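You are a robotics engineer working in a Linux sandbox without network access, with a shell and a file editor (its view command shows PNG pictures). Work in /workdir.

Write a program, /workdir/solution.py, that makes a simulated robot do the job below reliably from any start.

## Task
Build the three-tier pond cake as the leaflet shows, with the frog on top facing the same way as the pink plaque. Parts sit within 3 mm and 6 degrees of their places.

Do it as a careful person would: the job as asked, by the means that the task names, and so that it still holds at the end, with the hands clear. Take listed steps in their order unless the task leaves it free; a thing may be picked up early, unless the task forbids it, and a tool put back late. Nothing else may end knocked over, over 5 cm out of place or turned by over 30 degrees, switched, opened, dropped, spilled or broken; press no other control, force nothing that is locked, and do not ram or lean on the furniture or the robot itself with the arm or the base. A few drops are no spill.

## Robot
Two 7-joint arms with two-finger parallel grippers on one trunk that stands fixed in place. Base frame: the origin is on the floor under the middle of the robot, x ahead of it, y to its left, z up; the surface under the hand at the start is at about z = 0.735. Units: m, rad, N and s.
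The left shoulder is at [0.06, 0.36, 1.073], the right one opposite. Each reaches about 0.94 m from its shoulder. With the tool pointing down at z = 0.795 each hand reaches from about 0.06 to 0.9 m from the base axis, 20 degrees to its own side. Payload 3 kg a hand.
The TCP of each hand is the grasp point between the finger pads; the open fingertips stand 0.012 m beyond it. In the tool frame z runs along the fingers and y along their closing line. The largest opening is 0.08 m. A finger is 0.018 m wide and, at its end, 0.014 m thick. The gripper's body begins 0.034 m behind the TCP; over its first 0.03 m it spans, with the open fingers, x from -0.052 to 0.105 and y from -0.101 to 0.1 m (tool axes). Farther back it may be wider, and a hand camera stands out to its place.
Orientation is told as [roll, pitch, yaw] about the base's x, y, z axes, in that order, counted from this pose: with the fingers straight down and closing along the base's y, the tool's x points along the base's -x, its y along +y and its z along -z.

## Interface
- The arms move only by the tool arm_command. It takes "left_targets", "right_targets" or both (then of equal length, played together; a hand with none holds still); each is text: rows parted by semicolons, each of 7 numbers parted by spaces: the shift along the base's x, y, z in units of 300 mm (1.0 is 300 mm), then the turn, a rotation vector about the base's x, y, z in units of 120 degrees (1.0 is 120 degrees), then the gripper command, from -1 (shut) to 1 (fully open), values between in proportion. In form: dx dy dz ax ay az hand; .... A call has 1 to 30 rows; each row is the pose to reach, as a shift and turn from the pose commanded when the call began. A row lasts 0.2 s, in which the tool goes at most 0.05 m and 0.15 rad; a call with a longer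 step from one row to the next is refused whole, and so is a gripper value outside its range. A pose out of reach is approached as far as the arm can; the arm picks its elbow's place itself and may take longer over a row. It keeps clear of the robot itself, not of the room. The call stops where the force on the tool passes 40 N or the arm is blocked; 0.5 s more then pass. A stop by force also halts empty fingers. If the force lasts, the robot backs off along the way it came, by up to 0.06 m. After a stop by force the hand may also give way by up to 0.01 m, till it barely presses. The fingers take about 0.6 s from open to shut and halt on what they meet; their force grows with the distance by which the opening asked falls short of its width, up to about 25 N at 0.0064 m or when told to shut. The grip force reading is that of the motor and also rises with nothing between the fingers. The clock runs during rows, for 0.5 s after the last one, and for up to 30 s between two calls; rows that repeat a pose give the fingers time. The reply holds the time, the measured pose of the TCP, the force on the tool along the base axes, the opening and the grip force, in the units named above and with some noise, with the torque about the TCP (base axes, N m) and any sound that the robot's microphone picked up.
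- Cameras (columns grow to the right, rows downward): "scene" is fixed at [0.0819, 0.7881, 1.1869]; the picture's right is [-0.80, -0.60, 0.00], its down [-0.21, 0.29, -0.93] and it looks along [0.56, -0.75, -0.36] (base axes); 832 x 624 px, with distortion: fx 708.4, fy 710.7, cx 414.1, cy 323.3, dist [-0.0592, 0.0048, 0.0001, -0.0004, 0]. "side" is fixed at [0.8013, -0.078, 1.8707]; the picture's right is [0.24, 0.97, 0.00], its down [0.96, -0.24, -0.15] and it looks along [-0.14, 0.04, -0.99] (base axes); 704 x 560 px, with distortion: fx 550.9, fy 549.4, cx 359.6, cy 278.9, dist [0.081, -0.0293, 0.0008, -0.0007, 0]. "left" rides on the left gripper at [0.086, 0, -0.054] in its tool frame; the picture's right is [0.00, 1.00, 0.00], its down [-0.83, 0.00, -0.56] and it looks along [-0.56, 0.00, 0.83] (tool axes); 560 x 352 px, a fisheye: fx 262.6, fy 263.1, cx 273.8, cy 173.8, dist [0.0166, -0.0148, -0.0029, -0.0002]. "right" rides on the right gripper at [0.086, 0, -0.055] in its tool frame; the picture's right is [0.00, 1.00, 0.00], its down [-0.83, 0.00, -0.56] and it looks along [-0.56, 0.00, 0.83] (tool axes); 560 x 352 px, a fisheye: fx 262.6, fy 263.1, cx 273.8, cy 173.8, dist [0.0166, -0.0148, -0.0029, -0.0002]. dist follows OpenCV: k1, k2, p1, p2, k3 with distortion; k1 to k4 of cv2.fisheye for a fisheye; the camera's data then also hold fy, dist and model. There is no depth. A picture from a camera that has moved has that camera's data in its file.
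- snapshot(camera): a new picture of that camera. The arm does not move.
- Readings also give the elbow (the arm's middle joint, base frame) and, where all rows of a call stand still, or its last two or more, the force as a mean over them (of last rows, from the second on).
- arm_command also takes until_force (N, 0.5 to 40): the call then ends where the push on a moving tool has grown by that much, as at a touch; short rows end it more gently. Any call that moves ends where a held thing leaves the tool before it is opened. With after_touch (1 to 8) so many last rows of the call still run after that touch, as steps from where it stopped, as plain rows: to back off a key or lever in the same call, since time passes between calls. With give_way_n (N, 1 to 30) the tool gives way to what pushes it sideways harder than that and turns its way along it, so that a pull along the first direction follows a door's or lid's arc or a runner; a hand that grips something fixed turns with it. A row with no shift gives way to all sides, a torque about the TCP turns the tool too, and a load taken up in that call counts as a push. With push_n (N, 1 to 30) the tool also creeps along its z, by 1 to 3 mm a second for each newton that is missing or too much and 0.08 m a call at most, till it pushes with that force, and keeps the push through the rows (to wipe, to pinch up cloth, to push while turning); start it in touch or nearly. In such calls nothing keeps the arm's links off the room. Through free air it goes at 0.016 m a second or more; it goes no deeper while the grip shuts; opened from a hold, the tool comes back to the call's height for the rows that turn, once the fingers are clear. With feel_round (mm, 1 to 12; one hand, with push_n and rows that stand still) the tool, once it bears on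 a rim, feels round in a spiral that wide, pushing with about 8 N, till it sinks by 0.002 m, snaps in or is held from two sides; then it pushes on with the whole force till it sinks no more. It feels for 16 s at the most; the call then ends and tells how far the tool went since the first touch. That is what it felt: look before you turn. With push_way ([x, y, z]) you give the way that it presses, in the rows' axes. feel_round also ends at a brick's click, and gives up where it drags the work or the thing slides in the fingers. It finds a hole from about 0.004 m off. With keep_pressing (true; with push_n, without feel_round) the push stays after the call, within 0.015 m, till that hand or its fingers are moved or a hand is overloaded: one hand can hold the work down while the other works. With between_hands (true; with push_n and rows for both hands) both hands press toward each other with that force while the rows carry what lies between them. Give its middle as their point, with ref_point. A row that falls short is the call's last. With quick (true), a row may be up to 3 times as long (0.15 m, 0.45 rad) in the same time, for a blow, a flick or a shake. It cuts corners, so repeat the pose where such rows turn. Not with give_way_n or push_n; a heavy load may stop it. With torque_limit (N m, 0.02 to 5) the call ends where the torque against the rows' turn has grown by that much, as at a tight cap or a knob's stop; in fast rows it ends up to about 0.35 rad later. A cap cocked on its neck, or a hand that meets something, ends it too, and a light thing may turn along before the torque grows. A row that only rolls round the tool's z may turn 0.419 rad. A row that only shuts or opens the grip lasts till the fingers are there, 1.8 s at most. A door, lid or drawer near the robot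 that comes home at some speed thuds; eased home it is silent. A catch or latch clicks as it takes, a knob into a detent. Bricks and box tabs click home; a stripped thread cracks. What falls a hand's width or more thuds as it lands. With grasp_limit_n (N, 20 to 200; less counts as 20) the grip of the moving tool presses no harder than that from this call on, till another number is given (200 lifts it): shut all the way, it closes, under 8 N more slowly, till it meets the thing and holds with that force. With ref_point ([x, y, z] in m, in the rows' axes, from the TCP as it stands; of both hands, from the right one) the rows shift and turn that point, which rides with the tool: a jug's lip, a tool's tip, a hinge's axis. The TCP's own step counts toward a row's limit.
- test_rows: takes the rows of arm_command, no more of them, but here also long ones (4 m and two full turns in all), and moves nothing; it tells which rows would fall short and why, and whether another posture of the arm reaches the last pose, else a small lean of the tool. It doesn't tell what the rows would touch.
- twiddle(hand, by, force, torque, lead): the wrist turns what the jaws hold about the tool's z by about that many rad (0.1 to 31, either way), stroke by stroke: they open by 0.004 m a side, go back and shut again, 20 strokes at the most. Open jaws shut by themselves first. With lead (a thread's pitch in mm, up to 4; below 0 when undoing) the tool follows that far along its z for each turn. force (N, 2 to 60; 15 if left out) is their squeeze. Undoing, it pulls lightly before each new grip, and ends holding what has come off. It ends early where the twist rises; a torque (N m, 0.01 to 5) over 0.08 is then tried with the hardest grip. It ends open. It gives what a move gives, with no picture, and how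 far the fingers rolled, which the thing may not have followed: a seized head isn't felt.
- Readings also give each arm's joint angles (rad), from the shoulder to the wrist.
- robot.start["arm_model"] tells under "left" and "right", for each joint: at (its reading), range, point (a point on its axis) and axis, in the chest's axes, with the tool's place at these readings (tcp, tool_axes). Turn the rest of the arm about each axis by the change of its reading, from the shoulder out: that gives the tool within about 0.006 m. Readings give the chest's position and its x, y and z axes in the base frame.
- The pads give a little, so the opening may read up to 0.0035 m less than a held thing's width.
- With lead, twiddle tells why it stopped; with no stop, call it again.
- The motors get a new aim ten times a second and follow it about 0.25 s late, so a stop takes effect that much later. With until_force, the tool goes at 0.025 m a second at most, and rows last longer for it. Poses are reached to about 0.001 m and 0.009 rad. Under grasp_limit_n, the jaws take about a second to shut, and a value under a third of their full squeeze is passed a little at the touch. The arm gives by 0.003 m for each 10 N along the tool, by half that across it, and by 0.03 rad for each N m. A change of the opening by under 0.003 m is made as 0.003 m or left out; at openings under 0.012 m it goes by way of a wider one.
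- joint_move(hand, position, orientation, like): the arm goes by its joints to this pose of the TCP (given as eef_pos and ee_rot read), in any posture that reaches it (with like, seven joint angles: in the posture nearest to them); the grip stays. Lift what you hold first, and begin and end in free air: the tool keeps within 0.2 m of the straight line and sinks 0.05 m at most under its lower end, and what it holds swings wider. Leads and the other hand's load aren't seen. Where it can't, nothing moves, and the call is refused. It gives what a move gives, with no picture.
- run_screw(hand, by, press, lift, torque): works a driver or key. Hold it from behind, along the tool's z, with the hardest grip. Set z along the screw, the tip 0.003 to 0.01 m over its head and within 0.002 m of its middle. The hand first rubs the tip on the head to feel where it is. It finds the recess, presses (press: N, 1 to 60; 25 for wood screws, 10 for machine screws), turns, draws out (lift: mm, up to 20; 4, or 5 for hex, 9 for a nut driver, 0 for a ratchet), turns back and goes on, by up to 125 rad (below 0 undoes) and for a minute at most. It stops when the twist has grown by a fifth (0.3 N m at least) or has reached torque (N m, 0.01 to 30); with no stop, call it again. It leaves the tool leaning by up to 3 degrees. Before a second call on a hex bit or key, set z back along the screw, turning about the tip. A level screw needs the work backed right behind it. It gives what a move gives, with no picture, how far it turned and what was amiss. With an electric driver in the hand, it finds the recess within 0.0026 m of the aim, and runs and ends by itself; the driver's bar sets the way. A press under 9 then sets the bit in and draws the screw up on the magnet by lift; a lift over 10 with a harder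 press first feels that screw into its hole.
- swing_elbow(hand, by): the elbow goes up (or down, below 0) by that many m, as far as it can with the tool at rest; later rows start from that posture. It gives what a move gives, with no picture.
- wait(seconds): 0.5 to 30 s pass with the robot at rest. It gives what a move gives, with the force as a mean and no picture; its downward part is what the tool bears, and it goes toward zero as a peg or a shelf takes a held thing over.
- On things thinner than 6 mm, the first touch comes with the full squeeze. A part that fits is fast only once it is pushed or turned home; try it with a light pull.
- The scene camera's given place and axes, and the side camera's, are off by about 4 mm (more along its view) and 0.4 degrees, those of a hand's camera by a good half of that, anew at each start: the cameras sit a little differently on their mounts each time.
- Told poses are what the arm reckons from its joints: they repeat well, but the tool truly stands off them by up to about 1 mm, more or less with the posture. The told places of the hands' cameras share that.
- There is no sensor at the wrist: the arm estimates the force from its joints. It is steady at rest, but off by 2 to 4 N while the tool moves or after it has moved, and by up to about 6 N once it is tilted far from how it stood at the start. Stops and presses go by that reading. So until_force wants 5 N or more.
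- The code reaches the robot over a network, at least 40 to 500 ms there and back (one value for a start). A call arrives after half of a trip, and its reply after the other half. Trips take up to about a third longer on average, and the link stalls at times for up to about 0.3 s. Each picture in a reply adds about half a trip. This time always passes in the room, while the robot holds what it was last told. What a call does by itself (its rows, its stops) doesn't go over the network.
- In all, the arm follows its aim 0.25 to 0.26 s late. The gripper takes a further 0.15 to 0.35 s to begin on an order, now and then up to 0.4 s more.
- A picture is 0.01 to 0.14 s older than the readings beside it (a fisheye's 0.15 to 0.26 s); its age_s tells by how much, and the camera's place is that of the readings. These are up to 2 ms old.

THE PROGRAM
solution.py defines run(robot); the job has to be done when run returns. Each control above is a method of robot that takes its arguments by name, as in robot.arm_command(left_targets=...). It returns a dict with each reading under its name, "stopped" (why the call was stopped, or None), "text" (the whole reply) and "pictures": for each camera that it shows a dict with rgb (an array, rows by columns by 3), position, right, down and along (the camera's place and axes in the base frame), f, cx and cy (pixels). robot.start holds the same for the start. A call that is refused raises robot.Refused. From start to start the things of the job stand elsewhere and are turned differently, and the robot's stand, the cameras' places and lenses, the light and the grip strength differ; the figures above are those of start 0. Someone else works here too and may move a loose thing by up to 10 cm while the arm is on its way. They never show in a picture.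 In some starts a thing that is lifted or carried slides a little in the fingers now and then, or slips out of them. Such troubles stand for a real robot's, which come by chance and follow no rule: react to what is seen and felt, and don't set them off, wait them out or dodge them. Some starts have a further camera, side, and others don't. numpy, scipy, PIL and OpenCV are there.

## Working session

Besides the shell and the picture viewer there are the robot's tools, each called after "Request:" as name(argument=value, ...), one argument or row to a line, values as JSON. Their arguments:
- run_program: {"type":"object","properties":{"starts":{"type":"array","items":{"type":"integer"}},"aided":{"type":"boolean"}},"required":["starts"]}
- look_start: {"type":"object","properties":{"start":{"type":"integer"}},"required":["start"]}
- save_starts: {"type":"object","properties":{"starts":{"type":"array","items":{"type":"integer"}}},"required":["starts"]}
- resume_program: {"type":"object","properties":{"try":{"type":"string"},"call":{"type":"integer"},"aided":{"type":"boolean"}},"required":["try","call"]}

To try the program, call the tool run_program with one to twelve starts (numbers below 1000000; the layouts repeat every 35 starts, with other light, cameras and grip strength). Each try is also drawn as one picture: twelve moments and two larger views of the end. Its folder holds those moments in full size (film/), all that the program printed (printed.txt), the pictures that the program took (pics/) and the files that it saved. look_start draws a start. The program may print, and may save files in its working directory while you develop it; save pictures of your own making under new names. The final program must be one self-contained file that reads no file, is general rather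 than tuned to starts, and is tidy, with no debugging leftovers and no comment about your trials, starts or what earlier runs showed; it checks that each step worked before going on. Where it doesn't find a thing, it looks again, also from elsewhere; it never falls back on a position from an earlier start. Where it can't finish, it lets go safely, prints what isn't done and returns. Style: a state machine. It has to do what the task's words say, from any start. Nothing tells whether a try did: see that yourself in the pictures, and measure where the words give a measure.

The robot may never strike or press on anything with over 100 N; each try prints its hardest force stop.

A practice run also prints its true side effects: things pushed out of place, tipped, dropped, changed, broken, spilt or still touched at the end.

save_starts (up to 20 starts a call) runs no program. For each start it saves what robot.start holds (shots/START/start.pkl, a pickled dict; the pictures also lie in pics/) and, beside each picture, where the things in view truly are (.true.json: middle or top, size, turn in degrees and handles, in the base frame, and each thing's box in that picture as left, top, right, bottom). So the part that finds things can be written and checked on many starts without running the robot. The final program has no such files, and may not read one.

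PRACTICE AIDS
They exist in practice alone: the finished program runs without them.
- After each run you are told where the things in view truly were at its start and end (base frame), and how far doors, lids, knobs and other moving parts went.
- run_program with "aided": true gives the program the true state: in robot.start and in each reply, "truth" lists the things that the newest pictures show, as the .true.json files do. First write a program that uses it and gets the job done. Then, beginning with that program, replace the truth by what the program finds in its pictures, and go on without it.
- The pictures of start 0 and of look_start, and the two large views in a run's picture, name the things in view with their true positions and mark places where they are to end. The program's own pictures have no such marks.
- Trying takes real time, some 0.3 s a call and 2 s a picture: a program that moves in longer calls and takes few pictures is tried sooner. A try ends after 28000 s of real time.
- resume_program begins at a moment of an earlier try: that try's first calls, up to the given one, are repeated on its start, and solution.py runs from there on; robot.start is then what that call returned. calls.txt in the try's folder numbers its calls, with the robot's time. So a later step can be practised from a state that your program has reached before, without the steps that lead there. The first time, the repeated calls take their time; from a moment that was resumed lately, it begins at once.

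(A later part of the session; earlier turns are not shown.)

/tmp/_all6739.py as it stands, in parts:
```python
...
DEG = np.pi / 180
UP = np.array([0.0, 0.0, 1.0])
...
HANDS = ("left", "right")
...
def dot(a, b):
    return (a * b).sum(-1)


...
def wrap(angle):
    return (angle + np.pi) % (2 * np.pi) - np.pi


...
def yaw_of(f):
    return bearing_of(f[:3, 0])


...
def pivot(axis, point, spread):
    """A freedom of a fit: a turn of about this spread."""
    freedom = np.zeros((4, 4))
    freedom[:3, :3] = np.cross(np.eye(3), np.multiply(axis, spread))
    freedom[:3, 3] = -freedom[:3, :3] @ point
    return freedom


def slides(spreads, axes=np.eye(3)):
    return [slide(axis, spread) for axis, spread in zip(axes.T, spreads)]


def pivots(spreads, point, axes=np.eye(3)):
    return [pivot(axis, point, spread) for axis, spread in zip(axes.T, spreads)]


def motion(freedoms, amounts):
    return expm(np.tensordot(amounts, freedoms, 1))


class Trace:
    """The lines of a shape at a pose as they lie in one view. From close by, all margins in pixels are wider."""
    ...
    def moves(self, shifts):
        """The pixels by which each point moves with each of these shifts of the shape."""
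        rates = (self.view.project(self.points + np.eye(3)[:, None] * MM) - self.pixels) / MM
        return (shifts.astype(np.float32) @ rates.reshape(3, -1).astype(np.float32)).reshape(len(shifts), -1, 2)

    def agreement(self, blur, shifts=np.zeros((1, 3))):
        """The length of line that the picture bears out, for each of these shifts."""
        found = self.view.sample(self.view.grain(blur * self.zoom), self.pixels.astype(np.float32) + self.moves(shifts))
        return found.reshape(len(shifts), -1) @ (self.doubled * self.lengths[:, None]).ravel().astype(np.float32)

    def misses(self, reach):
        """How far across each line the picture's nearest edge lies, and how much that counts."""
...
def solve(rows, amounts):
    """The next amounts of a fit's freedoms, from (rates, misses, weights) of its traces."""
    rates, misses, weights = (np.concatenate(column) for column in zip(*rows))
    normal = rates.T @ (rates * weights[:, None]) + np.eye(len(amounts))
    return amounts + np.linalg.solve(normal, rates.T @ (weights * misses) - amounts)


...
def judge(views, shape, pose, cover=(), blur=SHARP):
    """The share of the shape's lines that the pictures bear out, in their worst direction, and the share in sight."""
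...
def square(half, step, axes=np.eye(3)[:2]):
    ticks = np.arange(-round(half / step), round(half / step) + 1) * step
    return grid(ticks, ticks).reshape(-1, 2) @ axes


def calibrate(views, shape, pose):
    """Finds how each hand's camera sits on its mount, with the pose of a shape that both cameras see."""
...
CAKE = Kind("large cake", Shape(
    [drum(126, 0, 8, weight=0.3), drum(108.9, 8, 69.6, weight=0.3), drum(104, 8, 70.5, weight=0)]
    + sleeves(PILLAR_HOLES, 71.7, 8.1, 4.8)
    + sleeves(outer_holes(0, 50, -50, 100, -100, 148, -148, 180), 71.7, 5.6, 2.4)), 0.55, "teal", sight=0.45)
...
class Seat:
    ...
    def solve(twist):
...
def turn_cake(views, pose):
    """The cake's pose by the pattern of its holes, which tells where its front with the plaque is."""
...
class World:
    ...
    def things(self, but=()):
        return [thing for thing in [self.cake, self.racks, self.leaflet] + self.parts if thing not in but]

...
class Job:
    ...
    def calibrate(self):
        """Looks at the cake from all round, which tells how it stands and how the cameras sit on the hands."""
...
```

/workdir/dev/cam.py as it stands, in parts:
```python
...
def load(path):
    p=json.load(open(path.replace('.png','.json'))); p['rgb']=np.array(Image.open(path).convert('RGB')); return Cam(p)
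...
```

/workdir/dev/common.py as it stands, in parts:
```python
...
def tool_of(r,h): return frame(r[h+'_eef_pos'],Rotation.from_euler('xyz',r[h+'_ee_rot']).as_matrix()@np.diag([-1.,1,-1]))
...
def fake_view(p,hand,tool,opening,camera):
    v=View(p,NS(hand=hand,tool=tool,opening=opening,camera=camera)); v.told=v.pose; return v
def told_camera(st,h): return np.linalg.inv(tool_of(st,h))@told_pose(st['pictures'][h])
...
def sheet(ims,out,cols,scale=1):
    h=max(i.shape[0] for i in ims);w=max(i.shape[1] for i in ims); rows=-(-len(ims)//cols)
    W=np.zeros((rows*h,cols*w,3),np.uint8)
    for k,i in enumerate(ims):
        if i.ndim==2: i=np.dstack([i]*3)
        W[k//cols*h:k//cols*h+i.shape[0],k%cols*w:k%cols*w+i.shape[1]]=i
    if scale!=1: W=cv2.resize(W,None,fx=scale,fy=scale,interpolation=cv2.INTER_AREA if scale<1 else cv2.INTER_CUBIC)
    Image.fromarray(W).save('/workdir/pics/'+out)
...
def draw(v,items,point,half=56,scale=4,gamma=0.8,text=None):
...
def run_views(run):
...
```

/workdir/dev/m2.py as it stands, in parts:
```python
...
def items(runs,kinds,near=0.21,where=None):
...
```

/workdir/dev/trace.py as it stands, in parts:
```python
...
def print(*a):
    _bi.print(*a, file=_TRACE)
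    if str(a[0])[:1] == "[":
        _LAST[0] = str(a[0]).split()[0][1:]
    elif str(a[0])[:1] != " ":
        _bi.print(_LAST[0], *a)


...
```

View /workdir/runs/019_start22/film.png

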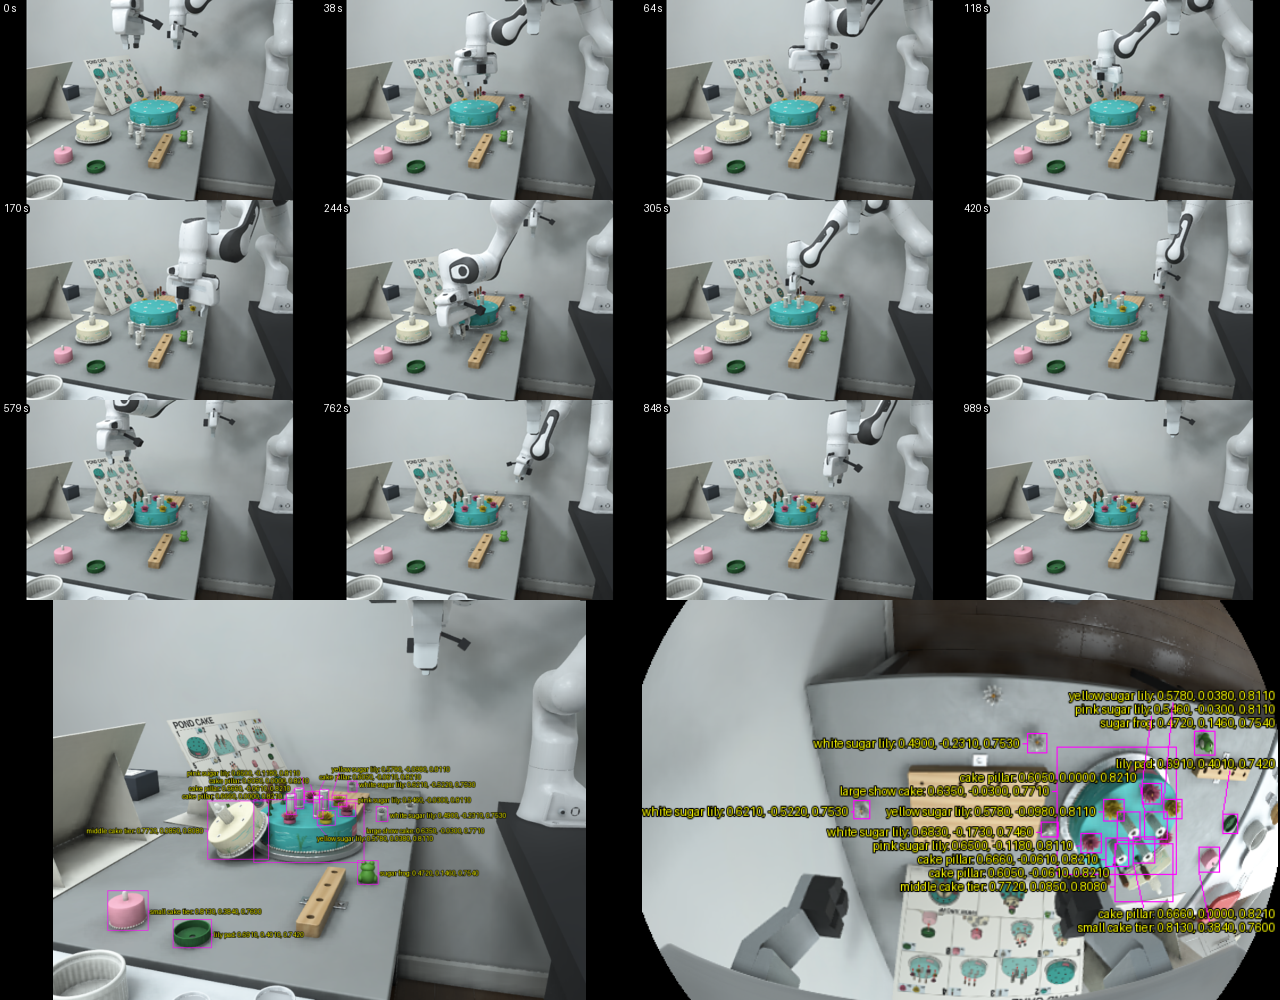

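```bash
cd /workdir; cat dev/tr.sh dev/t_c.py dev/t_s.py; dev/tr.sh 019_start22 345 400 | cut -c1-200 | head -50; cd dev; python t_c.py 019_start22 352 362
```

```text
#!/bin/bash
# usage: tr.sh run first last  -> the trace between these calls
awk -v a=$2 -v b=$3 '/^\[/{n=substr($1,2)+0} n>=a&&n<=b' /workdir/runs/$1/trace.txt | sed 's/\.0\b//g; s/, / /g; s/ cpu[0-9]*//; s/^ *//; s/ax \[0 0 1\] //; s/ lean 0 spin -\?0//' | cut -c1-${W:-150}
from common import *
L=pickle.load(open(f'/workdir/runs/{sys.argv[1]}/log.pkl','rb'))
a=[int(x) for x in sys.argv[2:]]
for x,y in zip(a[::2],a[1::2]): calls(L,x,y); print()
from common import *
V,L=run_views(sys.argv[1])
if len(sys.argv)==2:
    print(' '.join(f"{c}:{v.tag[0][:3]}{'' if not v.tag[1] else '-'+v.tag[1][0]+v.tag[1].split()[-1][0]}" for c,v in V.items())); sys.exit()
ims=[]
half=int(os.environ.get('H',50)); sc=int(os.environ.get('S',4))
for a in sys.argv[2:]:
    v=V[int(a)]; p=v.part
    items=[(p.kind.shape,p.pose)]
    if v.tag[0] in('align','verify'): items+=[(t.kind.shape,t.pose,(0,0,255)) for t in v.things if t is not p and gap(t.middle,p.middle)<0.12]
    ims.append(draw(v,items,p.middle,half,sc,text=f'{a} {v.tag}'))
sheet(ims,'tmp.png',int(os.environ.get('C',3)))
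[347 t541] release 
[349 t544] verify 
refit large cake True d [0.6 0.2 0] foot [0.6 0.2 0] q 0.66 shown 0.42
confirm yellow lily q 0.55 shown 0.99 d [-0.8 -1 -0] foot [-0.8 -1 -0]
[350 t544] plan 
[350 t544] approach middle tier left cost 0.2 [806.7 213.3 735] yaw -10 tilt -0/-0 -> [0 0]
confirm middle tier q 0.82 shown 1.00 d [0.1 -0.8 -0] foot [0.1 -0.8 -0]
identify middle tier at [807 213 840] from 110 v356 q 0.00 
[356 t556] grasp 
confirm middle tier q 0.82 shown 0.89 d [0.2 -0.6 -0] foot [0.2 -0.6 -0]
opening 21.7
[359 t562] carry 
Setback: the left arm did not get there: stopped (left hand): the held thing left the tool; the commanded pose is now the measured one
[361 t565] recover 
The middle tier is not where it should be.
[364 t569] relocate 
refit large cake True d [-0.9 0.1 0] foot [-0.9 0.1 0] q 1.03 shown 0.38
[367 t572] survey 
identify middle tier at [705 89 735] from 226 v370 q 0.00 
identify middle tier at [749 17 743] from 246 v370 q 0.10 [768.1 43.3 743] yaw 23
identify middle tier at [933 77 735] from 350 v370 q 0.00 
identify middle tier at [829 89 735] from 277 v370 q 0.13 [794 84.5 735] yaw -55
identify middle tier at [789 73 735] from 257 v370 q 0.14 [770.2 80.5 735] yaw -14
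identify middle tier at [909 261 735] from 366 v370 q 0.00 
identify middle tier at [945 261 735] from 214 v374 q 0.00 
identify middle tier at [713 113 735] from 227 v370 q 0.08 [747.2 81.5 735] yaw 35
identify middle tier at [813 109 735] from 267 v370 q 0.11 [774.2 82.2 735] yaw -12
identify middle tier at [905 77 735] from 314 v374 q 0.07 [885.3 57.7 735] yaw 33
identify middle tier at [849 105 735] from 279 v374 q 0.04 [835.8 123.3 735] yaw -44
identify middle tier at [945 21 735] from 368 v370 q 0.00 
identify middle tier at [773 -103 735] from 222 v379 q 0.04 [810 -87.4 735] yaw -36
identify middle tier at [957 69 735] from 339 v374 q 0.00 
identify middle tier at [781 97 735] from 251 v370 q 0.14 [770.3 80.7 735] yaw -14
identify middle tier at [897 21 735] from 320 v379 q 0.08 [920.5 28.3 735] yaw -15
identify middle tier at [805 1 735] from 264 v379 q 0.07 [806.8 10.7 735] yaw -2
identify middle tier at [961 393 735] from 218 v374 q 0.00 
identify middle tier at [925 -23 735] from 322 v379 q 0.12 [901.5 -57.1 735] yaw -11
identify middle tier at [897 -19 735] from 305 v379 q 0.11 [900.1 -57.2 735] yaw -12
identify middle tier at [773 9 735] from 257 v379 q 0.07 [806.8 10.6 735] yaw -2
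identify middle tier at [749 105 735] from 238 v370 q 0.14 [770.3 80.6 735] yaw -14
identify middle tier at [753 -187 735] from 226 v379 q 0.05 [743.7 -191 735] yaw -17
identify middle tier at [789 37 735] from 263 v370 q 0.06 [764.5 67.4 735] yaw -21
identify middle tier at [829 -7 735] from 298 v370 q 0.04 [792.7 24.7 735] yaw 23
identify middle tier at [705 89 735] from 226 v370 q 0.00 
identify middle tier at [749 17 743] from 246 v370 q 0.10 [768.1 43.3 743] yaw 23
identify middle tier at [665 -23 806] from 305 v391 q 0.14 [682.5 -19.5 806] yaw -17
identify middle tier at [921 77 735] from 319 v374 q 0.04 [912.1 58.7 735] yaw 38
identify middle tier at [713 117 735] from 228 v370 q 0.08 [754.4 77.5 735] yaw -19
identify middle tier at [725 45 743] from 230 v370 q 0.12 [755.6 76.1 735] yaw -22
identify middle tier at [781 89 735] from 251 v370 q 0.14 [770.3 80.7 735] yaw -14
352 joint approach r 1 {} t550.2 [ 399.8 -360.4 1119.7] [ 0.002 -0.002 -0.002] F [-1.4 -2.  -0.2] o39.1 
353 joint approach l 1 {} t553.6 [807.  212.8 889.5] [ 0.005  0.002 -0.44 ] F [0.  1.1 0.6] o31.8 
354 arm_c approach l 3 {} t554.8 [806.9 213.3 890.6] [-0.002 -0.004 -0.439] F [0.8 1.2 0.8] o34.8 
355 arm_c approach l 2 {} t555.8 [807.  213.  860.2] [-0.002 -0.004 -0.439] F [1.5 2.4 1.4] o34.8 
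356 snap left ('approach', 'middle tier')
357 arm_c grasp l 10 {'until_force': 9} t559.4 [806.6 212.6 815. ] [-0.002 -0.004 -0.439] F [2.9 0.7 1.1] o34.8 
358 snap left ('grasp', 'middle tier')
359 arm_c grasp l 3 {} t561.9 [806.6 212.6 815. ] [-0.002 -0.004 -0.439] F [3.2 0.7 0.8] o21.7 
360 arm_c carry l 2 {} t563.2 [806.3 212.2 840.5] [-0.002 -0.004 -0.439] F [ 0.7 -0.3 -0.8] o21.7 
361 joint carry l 1 {} t564.7 [ 741.5   82.4 1002.6] [-0.002 -0.018 -0.352] F [0.5 0.7 0.1] o11.7 stopped (left hand): the held thing left the tool; the commanded pose is now the measured one
```

```bash
cd /workdir; dev/tr.sh 019_start30 0 230 | grep -v identify | cut -c1-170 | head -40; echo; dev/tr.sh 019_start4 290 372 | cut -c1-170 | grep -v "^identify" | head -70
```

```text
[0 t0] orient 
find_fixture large cake [684.2 19.5 735] yaw 180 q 0.60
find_fixture racks [682.9 -264.8 735] yaw -0 q 0.54
find_fixture leaflet [865 -229.7 735] yaw 1 q 1.12
[6 t6] calibrate 
calibrate [684.7 20.9 735] yaw 180 q [0.49 0.73 0.54 1.33 1.31 1.28]
Setback: the close views of the cake don't agree
[26 t39] recover 
[27 t42] orient 
find_fixture large cake [684.2 19.3 735] yaw 180 q 0.61
find_fixture racks [682.2 -265.2 735] yaw -0 q 0.55
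find_fixture leaflet [865.2 -230.3 735] yaw 1 q 0.74
[33 t50] calibrate 
calibrate [684.6 20.8 735] yaw -180 q [0.68 1.07 0.36 1.18 1.33 1.05]
Setback: the close views of the cake don't agree
[53 t83] recover 
[54 t87] orient 
find_fixture large cake [684.2 19 735] yaw 180 q 0.60
find_fixture racks [682 -265.4 735] yaw -0 q 0.56
find_fixture leaflet [865.4 -230.3 735] yaw 1 q 0.73
[60 t95] calibrate 
calibrate [684.6 21 735] yaw 179 q [0.41 0.81 0.81 1.32 1.4 1.25]
Setback: the close views of the cake don't agree
[80 t128] recover 
[81 t132] orient 
find_fixture large cake [684.5 18.9 735] yaw 180 q 0.61
find_fixture racks [682 -265.2 735] yaw -0 q 0.54
find_fixture leaflet [864.6 -229.7 735] yaw 0 q 0.77
[87 t139] calibrate 
calibrate [684.5 21 735] yaw 180 q [0.44 0.73 0.56 1.36 1.36 1.24]
Setback: the close views of the cake don't agree
[107 t173] recover 
[108 t177] orient 
find_fixture large cake [684.8 19 735] yaw 180 q 0.62
find_fixture racks [682.8 -265.1 735] yaw -0 q 0.56
find_fixture leaflet [866.6 -230.5 735] yaw 1 q 0.96
[114 t185] calibrate 
calibrate [684.5 21 735] yaw -180 q [0.46 0.96 0.55 1.45 1.23 1.47]
Setback: the close views of the cake don't agree
[135 t219] recover 

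[293 t439] insert 
left -0.2 pecks 0
[296 t444] release 
[298 t447] verify 
refit large cake True d [-0.2 -0.1 0] foot [-0.2 -0.1 0] q 1.24 shown 0.20
confirm pink lily q 0.62 shown 1.00 d [0.4 -0.1 -0] foot [0.4 -0.1 -0]
[299 t447] plan 
[299 t447] approach pink lily right cost 0.3 [481.7 -167 735] yaw -21 tilt -12/-12 -> [88 0]
confirm pink lily q 0.52 shown 1.00 d [-0.3 -0.7 -0] foot [-0.3 -0.7 -0]
[303 t454] grasp 
opening 39.4
Setback: the hand met something on its way down to the pink lily
[305 t458] recover 
[307 t461] relocate 
refit large cake True d [0 -0.8 0] foot [0 -0.8 0] q 1.04 shown 0.47
[310 t464] survey 
[310 t464] plan 
[310 t464] approach yellow lily right cost 0.3 [418 -109 735] yaw 102 tilt -12/-12 -> [57 67]
confirm yellow lily q 0.01 shown 1.00 d [5.3 -6.7 -0] foot [5.3 -6.7 -0] lean 0 spin -95
The yellow lily is not where it should be.
[313 t470] survey 
[319 t476] plan 
[319 t476] approach yellow lily right cost 3.3 [424.8 -50.7 774] ax [0 0 -1] yaw -155 tilt -50/27 -> None
confirm yellow lily q 0.69 shown 1.00 d [1.4 -0.3 -0] foot [1.4 -0.3 -0] lean 0 spin 35
[324 t488] grasp 
confirm yellow lily q 0.79 shown 0.98 d [-0.4 0 0] foot [-0.4 0 0]
opening 26.6
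[328 t495] carry 
[331 t502] put_down 
[332 t504] release 
[334 t507] plan 
[334 t507] approach yellow lily right cost 1.9 [428 165.1 748.5] ax [-1 0 0] yaw 90 tilt -44/46 -> [57 67]
confirm yellow lily q 0.71 shown 1.00 d [3.3 5.1 0] foot [3.3 5 -0] lean 0.3 spin -132
[338 t513] plan 
[338 t513] approach yellow lily right cost 2.6 [431.3 170 748.5] ax [-1 0 0] yaw -90 tilt -50/40 -> [57 67]
confirm yellow lily q 0.72 shown 1.00 d [-0.5 -0 -0] foot [-0.5 0.2 -0] lean 0.5 spin 1
[340 t516] grasp 
confirm yellow lily q 0.81 shown 0.96 d [0.2 -0.1 -0] foot [0.2 -0.4 -0] lean 0.5 spin -0
opening 26.6
[344 t522] carry 
[347 t529] align 
find_in_hand q 0.57 shown 0.71 d [-0.1 -0 -0.4] foot [-0.3 -0.1 -0.4] lean 0.4 spin -0
refit large cake True d [-0.6 0.8 0] foot [-0.6 0.8 0] q 0.88 shown 0.30
find_in_hand q 0.70 shown 0.71 d [0 -0 -0] foot [-0 -0.2 -0] lean 0.3 spin -0
refit large cake True d [0 0.2 0] foot [0 0.2 0] q 0.41 shown 0.55
[353 t534] insert 
left -0.9 pecks 0
[355 t538] release 
[357 t541] verify 
refit large cake True d [0.4 0 0] foot [0.4 0 0] q 0.41 shown 0.32
confirm yellow lily q 0.45 shown 0.95 d [-0.5 -0.8 -0] foot [-0.5 -0.8 -0]
[358 t541] plan 
[358 t541] approach pink lily right cost 0.2 [481.4 -167.7 735] yaw -21 tilt -12/-12 -> [88 0]
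confirm pink lily q 0.53 shown 1.00 d [-0.3 0.2 -0] foot [-0.3 0.2 -0]
[362 t548] grasp 
opening 38.5
Setback: the hand met something on its way down to the pink lily
[363 t552] recover 
[365 t555] relocate 
refit large cake True d [-0.1 -0.8 0] foot [-0.1 -0.8 0] q 1.04 shown 0.43
[368 t559] survey 
[368 t559] plan 
[368 t559] approach pink lily left cost 0.6 [481.1 -167.6 735] yaw -21 tilt -0/-0 -> [88 0]
confirm pink lily q 0.49 shown 1.00 d [0.3 0.9 -0] foot [0.3 0.9 -0]
```

```bash
cd /workdir/dev; python t_c.py 019_start4 298 312 358 366
```

```text
298 arm_c release r 4 {} t447.3 [598.7  84.7 869.8] [-1.00e-03  1.95e-01  1.67e+00] F [0.3 0.6 0.2] o39.4 
299 snap right ('verify', 'pink lily')
300 arm_c approach r 3 {} t449.9 [598.4  84.6 914.7] [-0.002  0.197  1.668] F [ 2.6 -0.2 -1.4] o39.4 
301 joint approach r 1 {} t452.1 [ 481.5 -168.   914.9] [-0.002  0.209  0.951] F [0.6 2.4 0.1] o39.4 
302 arm_c approach r 4 {} t453.5 [ 481.4 -166.6  815.1] [-0.002  0.213  0.953] F [1.9 0.3 0.3] o39.4 
303 snap right ('approach', 'pink lily')
304 arm_c grasp r 2 {} t455.4 [ 482.  -167.9  815.3] [-0.002  0.211  0.953] F [1.5 0.3 0.3] o39.4 
305 arm_c grasp r 10 {'until_force': 9} t458.2 [ 481.8 -167.5  770.9] [-0.002  0.211  0.953] F [0.1 0.9 1.2] o39.4 stopped in row 10 (right hand): the force on the tool passed its limit at 40 N (the readings are from after the stop); the commanded pose is now the measured one
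306 wait recover r 1 {} t459.3 [ 481.6 -167.6  770.9] [-0.002  0.211  0.953] F [0.  0.9 1.3] o39.4 
307 arm_c recover r 5 {} t460.9 [ 482.2 -167.4  830.6] [-0.002  0.211  0.953] F [ 1.3  1.5 -1.5] o39.4 
308 joint relocate r 1 {} t462.4 [ 522.7  -59.7 1045.3] [ 0.002 -0.258  0.785] F [-0.5 -0.9 -1.1] o39.4 
309 arm_c relocate r 3 {} t463.9 [ 522.4  -60.4 1045. ] [ 0.002 -0.26   0.785] F [-0.1 -1.1 -1.1] o80.1 
310 snap right ('relocate', 'pink lily')
311 joint approach r 1 {} t466.7 [ 418.2 -109.1  814.8] [0.    0.206 0.871] F [2.8 1.6 0.7] o80.1 

358 snap right ('verify', 'yellow lily')
359 arm_c approach r 2 {} t543.2 [522.4 -71.5 874.8] [-0.014 -0.714  1.518] F [ 0.2 -1.3 -4.2] o38.5 
360 joint approach r 1 {} t547.0 [ 481.6 -167.4  875.1] [0.002 0.208 0.427] F [3.1 1.1 1.9] o38.5 
361 arm_c approach r 3 {} t548.2 [ 480.9 -167.3  815.2] [0.003 0.208 0.427] F [2.2 0.3 0.9] o38.5 
362 snap right ('approach', 'pink lily')
363 arm_c grasp r 10 {'until_force': 9} t552.3 [ 481.  -167.2  770.8] [0.002 0.208 0.427] F [1.9 0.6 2.8] o38.5 stopped in row 10 (right hand): the force on the tool changed by as much as was asked; the commanded pose now lies on the row's line, as far along as the tool got
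364 wait recover r 1 {} t553.4 [ 481.  -167.2  770.8] [0.003 0.208 0.427] F [1.7 0.6 2.7] o38.5 
365 arm_c recover r 5 {} t554.9 [ 480.8 -167.1  830.8] [0.003 0.208 0.427] F [ 2.8 -0.1  0. ] o38.5 
```

```bash
cd /workdir/dev; cat common.py | cut -c1-220 | head -70; python - <<'EOF'
from common import *
V,L=run_views('019_start4')
print(list(V)[-60:])
ims=[cv2.resize(V[c].rgb,None,fx=1.2,fy=1.2) for c in (303,310,313,362)]
sheet(ims,'tmp.png',2)
EOF
```

```text
import sys, glob, json, pickle, time
sys.path.insert(0,'/workdir/dev')
from PIL import Image
def _src(names):
    return ''.join(open(f).read() for f in sorted(glob.glob('/workdir/src/*.py')) if f.split('/')[-1][0] in names)
import os
_f='/tmp/_all%d.py'%os.getpid(); open(_f,'w').write(_src('abcdefghijk'))
exec(compile(open(_f).read(),_f,'exec'))
from cam import start as load_start, truth as load_truth
def tool_of(r,h): return frame(r[h+'_eef_pos'],Rotation.from_euler('xyz',r[h+'_ee_rot']).as_matrix()@np.diag([-1.,1,-1]))
from types import SimpleNamespace as NS
def fake_view(p,hand,tool,opening,camera):
    v=View(p,NS(hand=hand,tool=tool,opening=opening,camera=camera)); v.told=v.pose; return v
def told_camera(st,h): return np.linalg.inv(tool_of(st,h))@told_pose(st['pictures'][h])
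def start_views(s):
    st=load_start(s)
    return {c:fake_view(st['pictures'][c],c,tool_of(st,c),0.08,told_camera(st,c)) for c in HANDS}
def sheet(ims,out,cols,scale=1):
    h=max(i.shape[0] for i in ims);w=max(i.shape[1] for i in ims); rows=-(-len(ims)//cols)
    W=np.zeros((rows*h,cols*w,3),np.uint8)
    for k,i in enumerate(ims):
        if i.ndim==2: i=np.dstack([i]*3)
        W[k//cols*h:k//cols*h+i.shape[0],k%cols*w:k%cols*w+i.shape[1]]=i
    if scale!=1: W=cv2.resize(W,None,fx=scale,fy=scale,interpolation=cv2.INTER_AREA if scale<1 else cv2.INTER_CUBIC)
    Image.fromarray(W).save('/workdir/pics/'+out)
def load_run(run):
    """list of (tag, view, truth, hand) for the snapshots of a recorded run, and the log"""
    d=f'/workdir/runs/{run}'; L=pickle.load(open(d+'/log.pkl','rb'))
    files=[f for f in sorted(glob.glob(d+'/pics/*.png'),key=lambda f:int(f.split('/')[-1].split('_')[0]) if f.split('/')[-1][0].isdigit() else -1) if f.split('/')[-1][0].isdigit() and not f.split('/')[-1].startswith('000
    out=[]; last=L[0][2]; k=0
    for i,(n,kw,r,tag) in enumerate(L):
        if 'left_eef_pos' in r: last=r
        if n=='snapshot':
            c=kw['camera']; f=files[k]; k+=1; assert f.endswith(c+'.png'),(f,c)
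            p=dict(r['pictures'][c]); p['rgb']=np.array(Image.open(f).convert('RGB'))
            if c not in HANDS: continue
            v=fake_view(p,c,tool_of(last,c),last[c+'_opening'],told_camera(L[0][2],c))
            v.picture=p; v.call=i; v.file=f; v.hand=c; v.tag=tag; v.truth=r.get('truth',[])
            out.append(v)
    return out,L
def crop(v,point,half=60,scale=4,im=None):
    u=v.project(np.array(point,float)); im=v.rgb if im is None else im
    M=np.array([[scale,0,scale*(half-u[0])],[0,scale,scale*(half-u[1])]],float)
    return cv2.warpAffine(im,M,(2*half*scale,2*half*scale),flags=cv2.INTER_CUBIC),M
def draw(v,items,point,half=56,scale=4,gamma=0.8,text=None):
    im,M=crop(v,point,half,scale); im=(255*(im/255)**gamma).astype(np.uint8)
    for it in items:
        t=Trace(v,it[0],it[1]); col=it[2] if len(it)>2 else (255,0,0)
        for u,n,l in zip(t.pixels,t.normals,t.lengths):
            if l<=0: continue
            d=np.array([n[1],-n[0]])*min(l,2)*0.35
            a,b=[tuple(int(x) for x in np.round((M[:,:2]@q+M[:,2])*16)) for q in (u-d,u+d)]
            cv2.line(im,a,b,col,1,cv2.LINE_AA,4)
    if text: cv2.putText(im,str(text),(3,14),0,0.45,(255,255,0),1,cv2.LINE_AA)
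    return im
KINDS={k.name:k for k in PARTS+(CAKE,RACKS,LEAFLET)}
def run_views(run):
    V,L=load_run(run); M=None
    if 'mount' in L[V[-1].call][2].get('state',{}):
        c=L[V[-1].call][2]['state']['things'][0][1]; M=calibrate([v for v in V if v.tag[0]=='calibrate'],CAKE.shape,c)[1]
    for v in V:
        st=v.state=L[v.call][2].get('state')
        if st:
            v.pose=v.told@M[v.hand] if M else v.tool@st['camera']
            if st['things']:
                T=[Thing(KINDS[n],p.copy()) for n,p in st['things']]; v.things=T
                v.part=T[st['part']] if st['part'] not in (None,False) else None
                if v.part and st['grip'] is not None: v.part.pose=v.tool@st['grip']
    return {v.call:v for v in V},L
def world_of(v):
[316, 319, 324, 327, 338, 340, 343, 349, 353, 358, 362, 368, 374, 376, 381, 385, 389, 399, 404, 408, 414, 417, 422, 426, 430, 436, 440, 445, 449, 452, 457, 461, 466, 470, 474, 480, 484, 489, 493, 496, 502, 506, 511, 515, 518, 524, 527, 532, 537, 540, 546, 549, 554, 559, 562, 568, 571, 576, 580, 585]
```

View /workdir/pics/tmp.png

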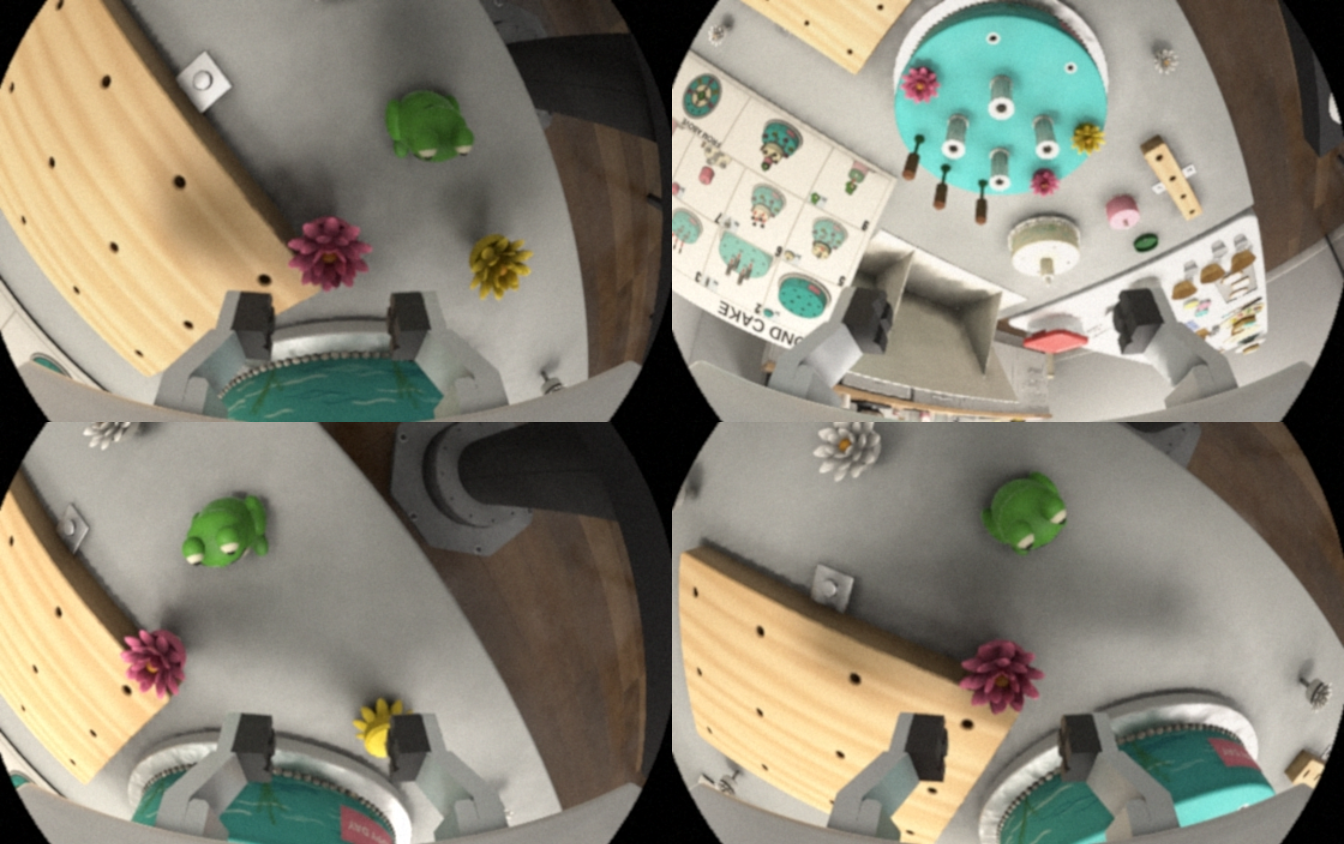

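```bash
cd /workdir/dev; export OPENBLAS_NUM_THREADS=1; python - <<'EOF'
from common import *
V,L=run_views('019_start30')
vs=[v for c,v in V.items() if v.tag[0]=='calibrate'][:6]
pose=vs[0].things[0].pose
pose,m=calibrate(vs,CAKE.shape,turn_cake(vs[::2],pose))
print(pose[:3,3],[ (round(judge([v],CAKE.shape,pose).quality,2),round(judge([v],CAKE.shape,pose,blur=1.2).quality,2)) for v in vs])
for h in HANDS: print(h,np.round(m[h][:3,3]*1000,1),np.round(Rotation.from_matrix(m[h][:3,:3]).as_rotvec()/DEG,2))
ims=[draw(v,[(CAKE.shape,pose)],pose[:3,3]+UP*0.07,170,2,text=v.call) for v in vs[:4]]
sheet(ims,'tmp.png',2)
EOF
```

```text
[0.68470131 0.02086477 0.73500164] [(np.float64(0.49), np.float64(0.73)), (np.float64(0.73), np.float64(0.92)), (np.float64(0.54), np.float64(0.75)), (np.float64(1.33), np.float64(1.33)), (np.float64(1.31), np.float64(1.3)), (np.float64(1.28), np.float64(1.3))]
left [ 0.3 -0.5  3.2] [ 0.44 -0.19 -0.11]
right [0.3 0.2 4.8] [-0.2  -0.04  0.22]
```

View /workdir/pics/tmp.png

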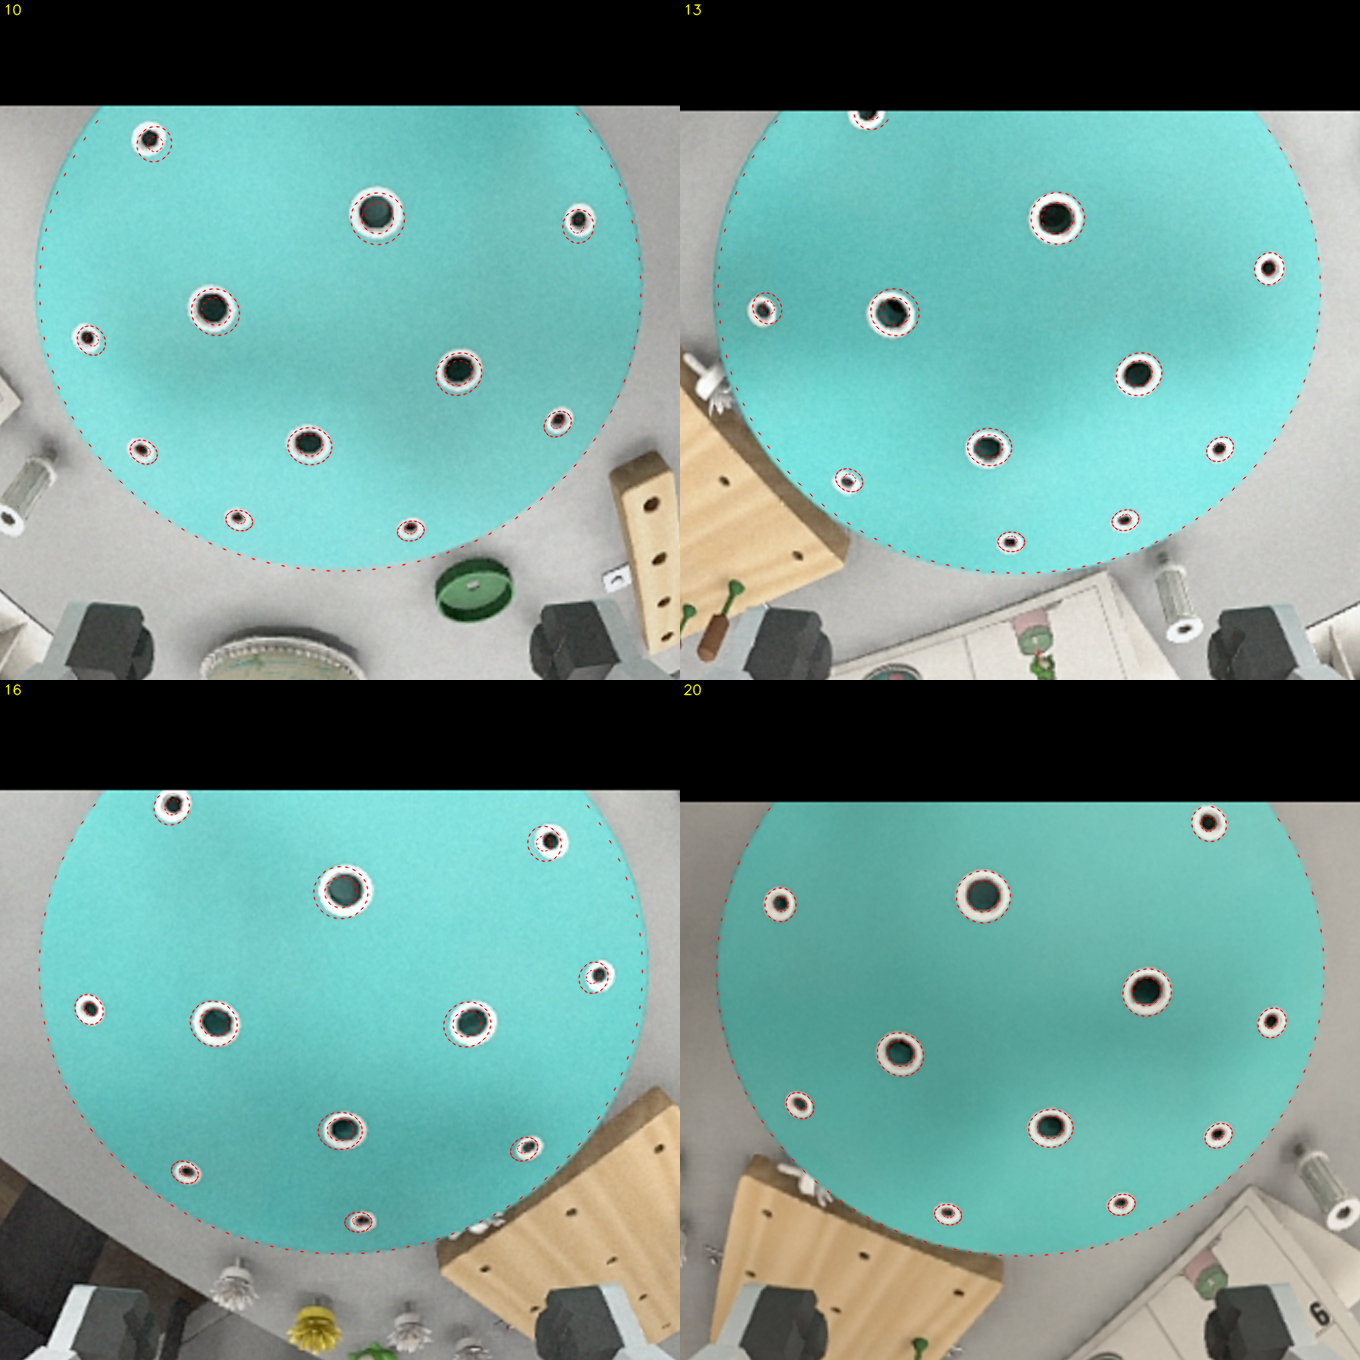

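```bash
cd /workdir; export OPENBLAS_NUM_THREADS=1; cat > dev/t_cal.py <<'EOF'
from common import *
def calibrate1(views, shape, pose):
    """Finds how a hand's camera sits on its mount, with the pose of a shape that it has seen from several sides."""
    loose = slides([0.005] * 2) + [pivot(UP, pose[:3, 3], 2 * DEG)]
    play = slides([0.002, 0.002, 0.003]) + pivots([0.3 * DEG] * 3, np.zeros(3))
    amounts, nearby, told = np.zeros(9), square(0.01, 0.001), [view.pose for view in views]
    for reach in (None, None, 3, 2, 1.5, 1.2, 1, 0):
        found, mount, rows = motion(loose, amounts[:3]) @ pose, motion(play, amounts[3:]), []
        for view, camera in zip(views, told):
            view.pose = camera @ mount
            trace = Trace(view, shape, found)
            rates = trace.rates(loose + [-view.pose @ freedom @ np.linalg.inv(view.pose) for freedom in play])
            if reach:
                rows.append((rates, *trace.misses(reach)))
            else:
                best = trace.agreement(1.2, nearby).argmax()
                rows.append((rates, dot(trace.moves(nearby[[best]])[0], trace.normals), trace.lengths / 30))
        amounts = solve(rows, amounts)
    return found, mount
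def first_cal(run):
    d=f'/workdir/runs/{run}'; L=pickle.load(open(d+'/log.pkl','rb'))
    files=[f for f in sorted(glob.glob(d+'/pics/*.png'),key=lambda f:int(f.split('/')[-1].split('_')[0]) if f.split('/')[-1][0].isdigit() else -1) if f.split('/')[-1][0].isdigit() and not f.split('/')[-1].startswith('000')]
    out=[]; last=L[0][2]; k=0
    for i,(n,kw,r,tag) in enumerate(L[:30]):
        if 'left_eef_pos' in r: last=r
        if n=='snapshot':
            c=kw['camera']; f=files[k]; k+=1
            if tag[0]!='calibrate': continue
            p=dict(r['pictures'][c]); p['rgb']=np.array(Image.open(f).convert('RGB'))
            v=fake_view(p,c,tool_of(last,c),last[c+'_opening'],told_camera(L[0][2],c)); v.cake=r['state']['things'][0][1]; out.append(v)
    return out
fm=lambda m:f"{np.round(m[:3,3]*1000,1)}{np.round(Rotation.from_matrix(m[:3,:3]).as_rotvec()/DEG,2)}"
for run in sys.argv[1:]:
    try: vs=first_cal(run)
    except Exception as e: print(run,e); continue
    p0=turn_cake(vs[::2],vs[0].cake)
    pose,m=calibrate(vs,CAKE.shape,p0); q=[round(float(judge([v],CAKE.shape,pose).quality),2) for v in vs]
    for v in vs: v.pose=v.told
    line=f'{run} {q} ->'; ps=[]
    for h in HANDS:
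        w=[v for v in vs if v.hand==h]; p,mm=calibrate1(w,CAKE.shape,p0); ps.append(p)
        line+=f" {[round(float(judge([v],CAKE.shape,p).quality),2) for v in w]} dm {fm(np.linalg.inv(m[h])@mm)}"
    print(line,'L-R',np.round((ps[0]-ps[1])[:2,3]*1000,1),round(wrap(yaw_of(ps[0])-yaw_of(ps[1]))/DEG,2))
EOF
cd dev; python t_cal.py $(cd ../runs; ls -d 019_* 018_start{3,7,8,11,13,14,26} 017_start{2,5,12,15,27,33})
```

```text
017_start12 [1.28, 1.34, 1.34, 1.44, 1.39, 1.41] -> [1.3, 1.32, 1.41] dm [0.1 0.1 0. ][ 0.   -0.07  0.09] [1.48, 1.41, 1.43] dm [-0.1  0.   0. ][ 0.01  0.05 -0.07] L-R [ 0.3 -0.3] -0.19
017_start15 [1.41, 1.45, 1.49, 1.47, 1.41, 1.4] -> [1.42, 1.45, 1.49] dm [ 0.1 -0.  -0. ][-0.   -0.02  0.03] [1.47, 1.4, 1.41] dm [-0.1 -0.   0. ][-0.01  0.03 -0.04] L-R [0.  0.1] -0.1
017_start2 [0.64, 1.31, 0.8, 0.99, 1.23, 0.96] -> [1.39, 1.39, 1.48] dm [ 0.3 -0.  -0. ][-0.05  0.03 -0.13] [1.45, 1.39, 1.43] dm [-0.1 -0.3 -0. ][-0.03  0.01  0.04] L-R [1.5 0.7] 0.18
017_start27 [1.22, 1.35, 1.2, 1.36, 1.28, 1.34] -> [1.34, 1.37, 1.45] dm [0.1 0.  0. ][-0.01  0.01 -0.  ] [1.46, 1.38, 1.42] dm [-0.1 -0.2 -0. ][-0.04  0.03 -0.05] L-R [0.6 0.6] -0.05
017_start33 [1.34, 1.29, 1.5, 1.38, 1.37, 1.33] -> [1.36, 1.37, 1.49] dm [ 0.1 -0.1  0. ][-0.01 -0.04  0.07] [1.44, 1.37, 1.42] dm [-0.1 -0.  -0. ][-0.01  0.03 -0.05] L-R [-0.4  0.3] -0.16
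017_start5 [1.38, 1.41, 1.39, 1.43, 1.41, 1.4] -> [1.39, 1.4, 1.49] dm [0.2 0.1 0. ][ 0.03 -0.11  0.15] [1.46, 1.41, 1.47] dm [-0.2  0.1 -0. ][ 0.03  0.1  -0.13] L-R [-0.1 -0.5] -0.31
018_start11 [1.27, 1.33, 1.39, 1.44, 1.38, 1.42] -> [1.32, 1.34, 1.45] dm [-0.1  0.1  0. ][ 0.02  0.01 -0.01] [1.47, 1.42, 1.45] dm [0.1 0.1 0. ][ 0.01 -0.02  0.03] L-R [-0.2 -0.5] 0.08
018_start13 [1.39, 1.33, 1.49, 1.45, 1.37, 1.41] -> [1.39, 1.33, 1.49] dm [ 0.1 -0.1 -0. ][-0.02 -0.04  0.05] [1.44, 1.38, 1.43] dm [-0.1 -0.   0. ][-0.01  0.04 -0.06] L-R [-0.1  0.1] -0.15
018_start14 [1.35, 1.38, 1.4, 1.43, 1.37, 1.3] -> [1.4, 1.43, 1.48] dm [0.2 0.  0. ][ 0.01 -0.14  0.18] [1.46, 1.38, 1.43] dm [-0.2  0.1  0. ][ 0.02  0.11 -0.16] L-R [-0.3 -0.5] -0.37
018_start26 [1.38, 1.35, 1.48, 1.43, 1.27, 1.43] -> [1.37, 1.37, 1.48] dm [0.1 0.  0. ][ 0.   -0.04  0.06] [1.43, 1.27, 1.44] dm [-0.   0.1  0. ][ 0.02  0.02 -0.03] L-R [-0.1 -0.1] -0.09
018_start3 [1.39, 1.4, 1.5, 1.39, 1.34, 1.38] -> [1.39, 1.4, 1.5] dm [-0.1  0.   0. ][ 0.    0.03 -0.05] [1.39, 1.34, 1.38] dm [0.1 0.  0. ][ 0.   -0.02  0.03] L-R [ 0.1 -0.1] 0.1
018_start7 [1.35, 1.14, 1.32, 1.31, 1.34, 1.33] -> [1.37, 1.2, 1.4] dm [ 0.2  0.2 -0. ][ 0.05 -0.09  0.18] [1.4, 1.32, 1.41] dm [ 0.1 -0.1 -0. ][-0.01  0.02 -0.08] L-R [ 0.6 -0.1] -0.24
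018_start8 [1.19, 1.31, 1.24, 1.29, 1.37, 1.09] -> [1.39, 1.41, 1.47] dm [-0.  -0.2 -0. ][-0.03  0.07 -0.13] [1.47, 1.37, 1.44] dm [-0.  -0.1  0. ][-0.03 -0.06  0.12] L-R [-0.2  1. ] 0.21
019_start1 [1.41, 1.41, 1.48, 1.3, 1.22, 1.29] -> [1.41, 1.43, 1.49] dm [-0. -0.  0.][-0.  0.  0.] [1.32, 1.23, 1.3] dm [-0.  0.  0.][-0.    0.02 -0.04] L-R [-0.2 -0.1] -0.04
019_start10 [1.28, 1.36, 1.36, 1.31, 1.38, 1.1] -> [1.41, 1.41, 1.47] dm [-0.1 -0.2 -0. ][-0.02  0.07 -0.11] [1.43, 1.38, 1.42] dm [0.  0.2 0. ][ 0.04 -0.03  0.03] L-R [-0.8  0.3] 0.14
019_start16 [1.22, 1.44, 1.36, 1.17, 1.33, 1.26] -> [1.39, 1.4, 1.44] dm [ 0.1  0.  -0.1][ 0.02 -0.01 -0.02] [1.38, 1.33, 1.35] dm [-0.3  0.1 -0.1][ 0.04  0.07 -0.05] L-R [-0.4  0.6] -0.09
019_start22 [1.34, 1.42, 1.45, 1.42, 1.35, 1.34] -> [1.4, 1.4, 1.5] dm [ 0. -0. -0.][-0.   -0.01  0.02] [1.43, 1.34, 1.39] dm [-0.1 -0.1  0. ][-0.01  0.02 -0.02] L-R [0.1 0.4] -0.07
019_start30 [0.49, 0.73, 0.54, 1.33, 1.31, 1.28] -> [1.33, 1.33, 1.38] dm [-1.  -1.4  1.9][-0.49  0.21  0.1 ] [1.47, 1.39, 1.44] dm [-0.1 -0.   0.1][-0.    0.12 -0.15] L-R [ 0.7 -1.7] 0.06
019_start4 [1.11, 1.34, 1.31, 1.24, 1.26, 1.19] -> [1.31, 1.34, 1.42] dm [-0.  -0.1 -0.1][-0.02  0.03 -0.06] [1.37, 1.26, 1.35] dm [-0.1 -0.1 -0. ][-0.04 -0.01 -0.  ] L-R [-0.3  0.7] -0.0
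019_start6 [1.28, 1.35, 1.39, 1.26, 1.33, 1.23] -> [1.42, 1.44, 1.49] dm [0.1 0.2 0.1][ 0.04 -0.05  0.01] [1.43, 1.37, 1.44] dm [-0.2  0.2  0. ][ 0.05  0.15 -0.21] L-R [ 0.2 -0.9] -0.2
019_start9 [1.32, 1.31, 1.48, 1.39, 1.39, 1.44] -> [1.38, 1.32, 1.47] dm [-0.2  0.   0. ][ 0.01  0.08 -0.07] [1.46, 1.42, 1.46] dm [-0.2  0.1  0. ][ 0.02  0.08 -0.1 ] L-R [-0.2 -0.4] 0.0
```

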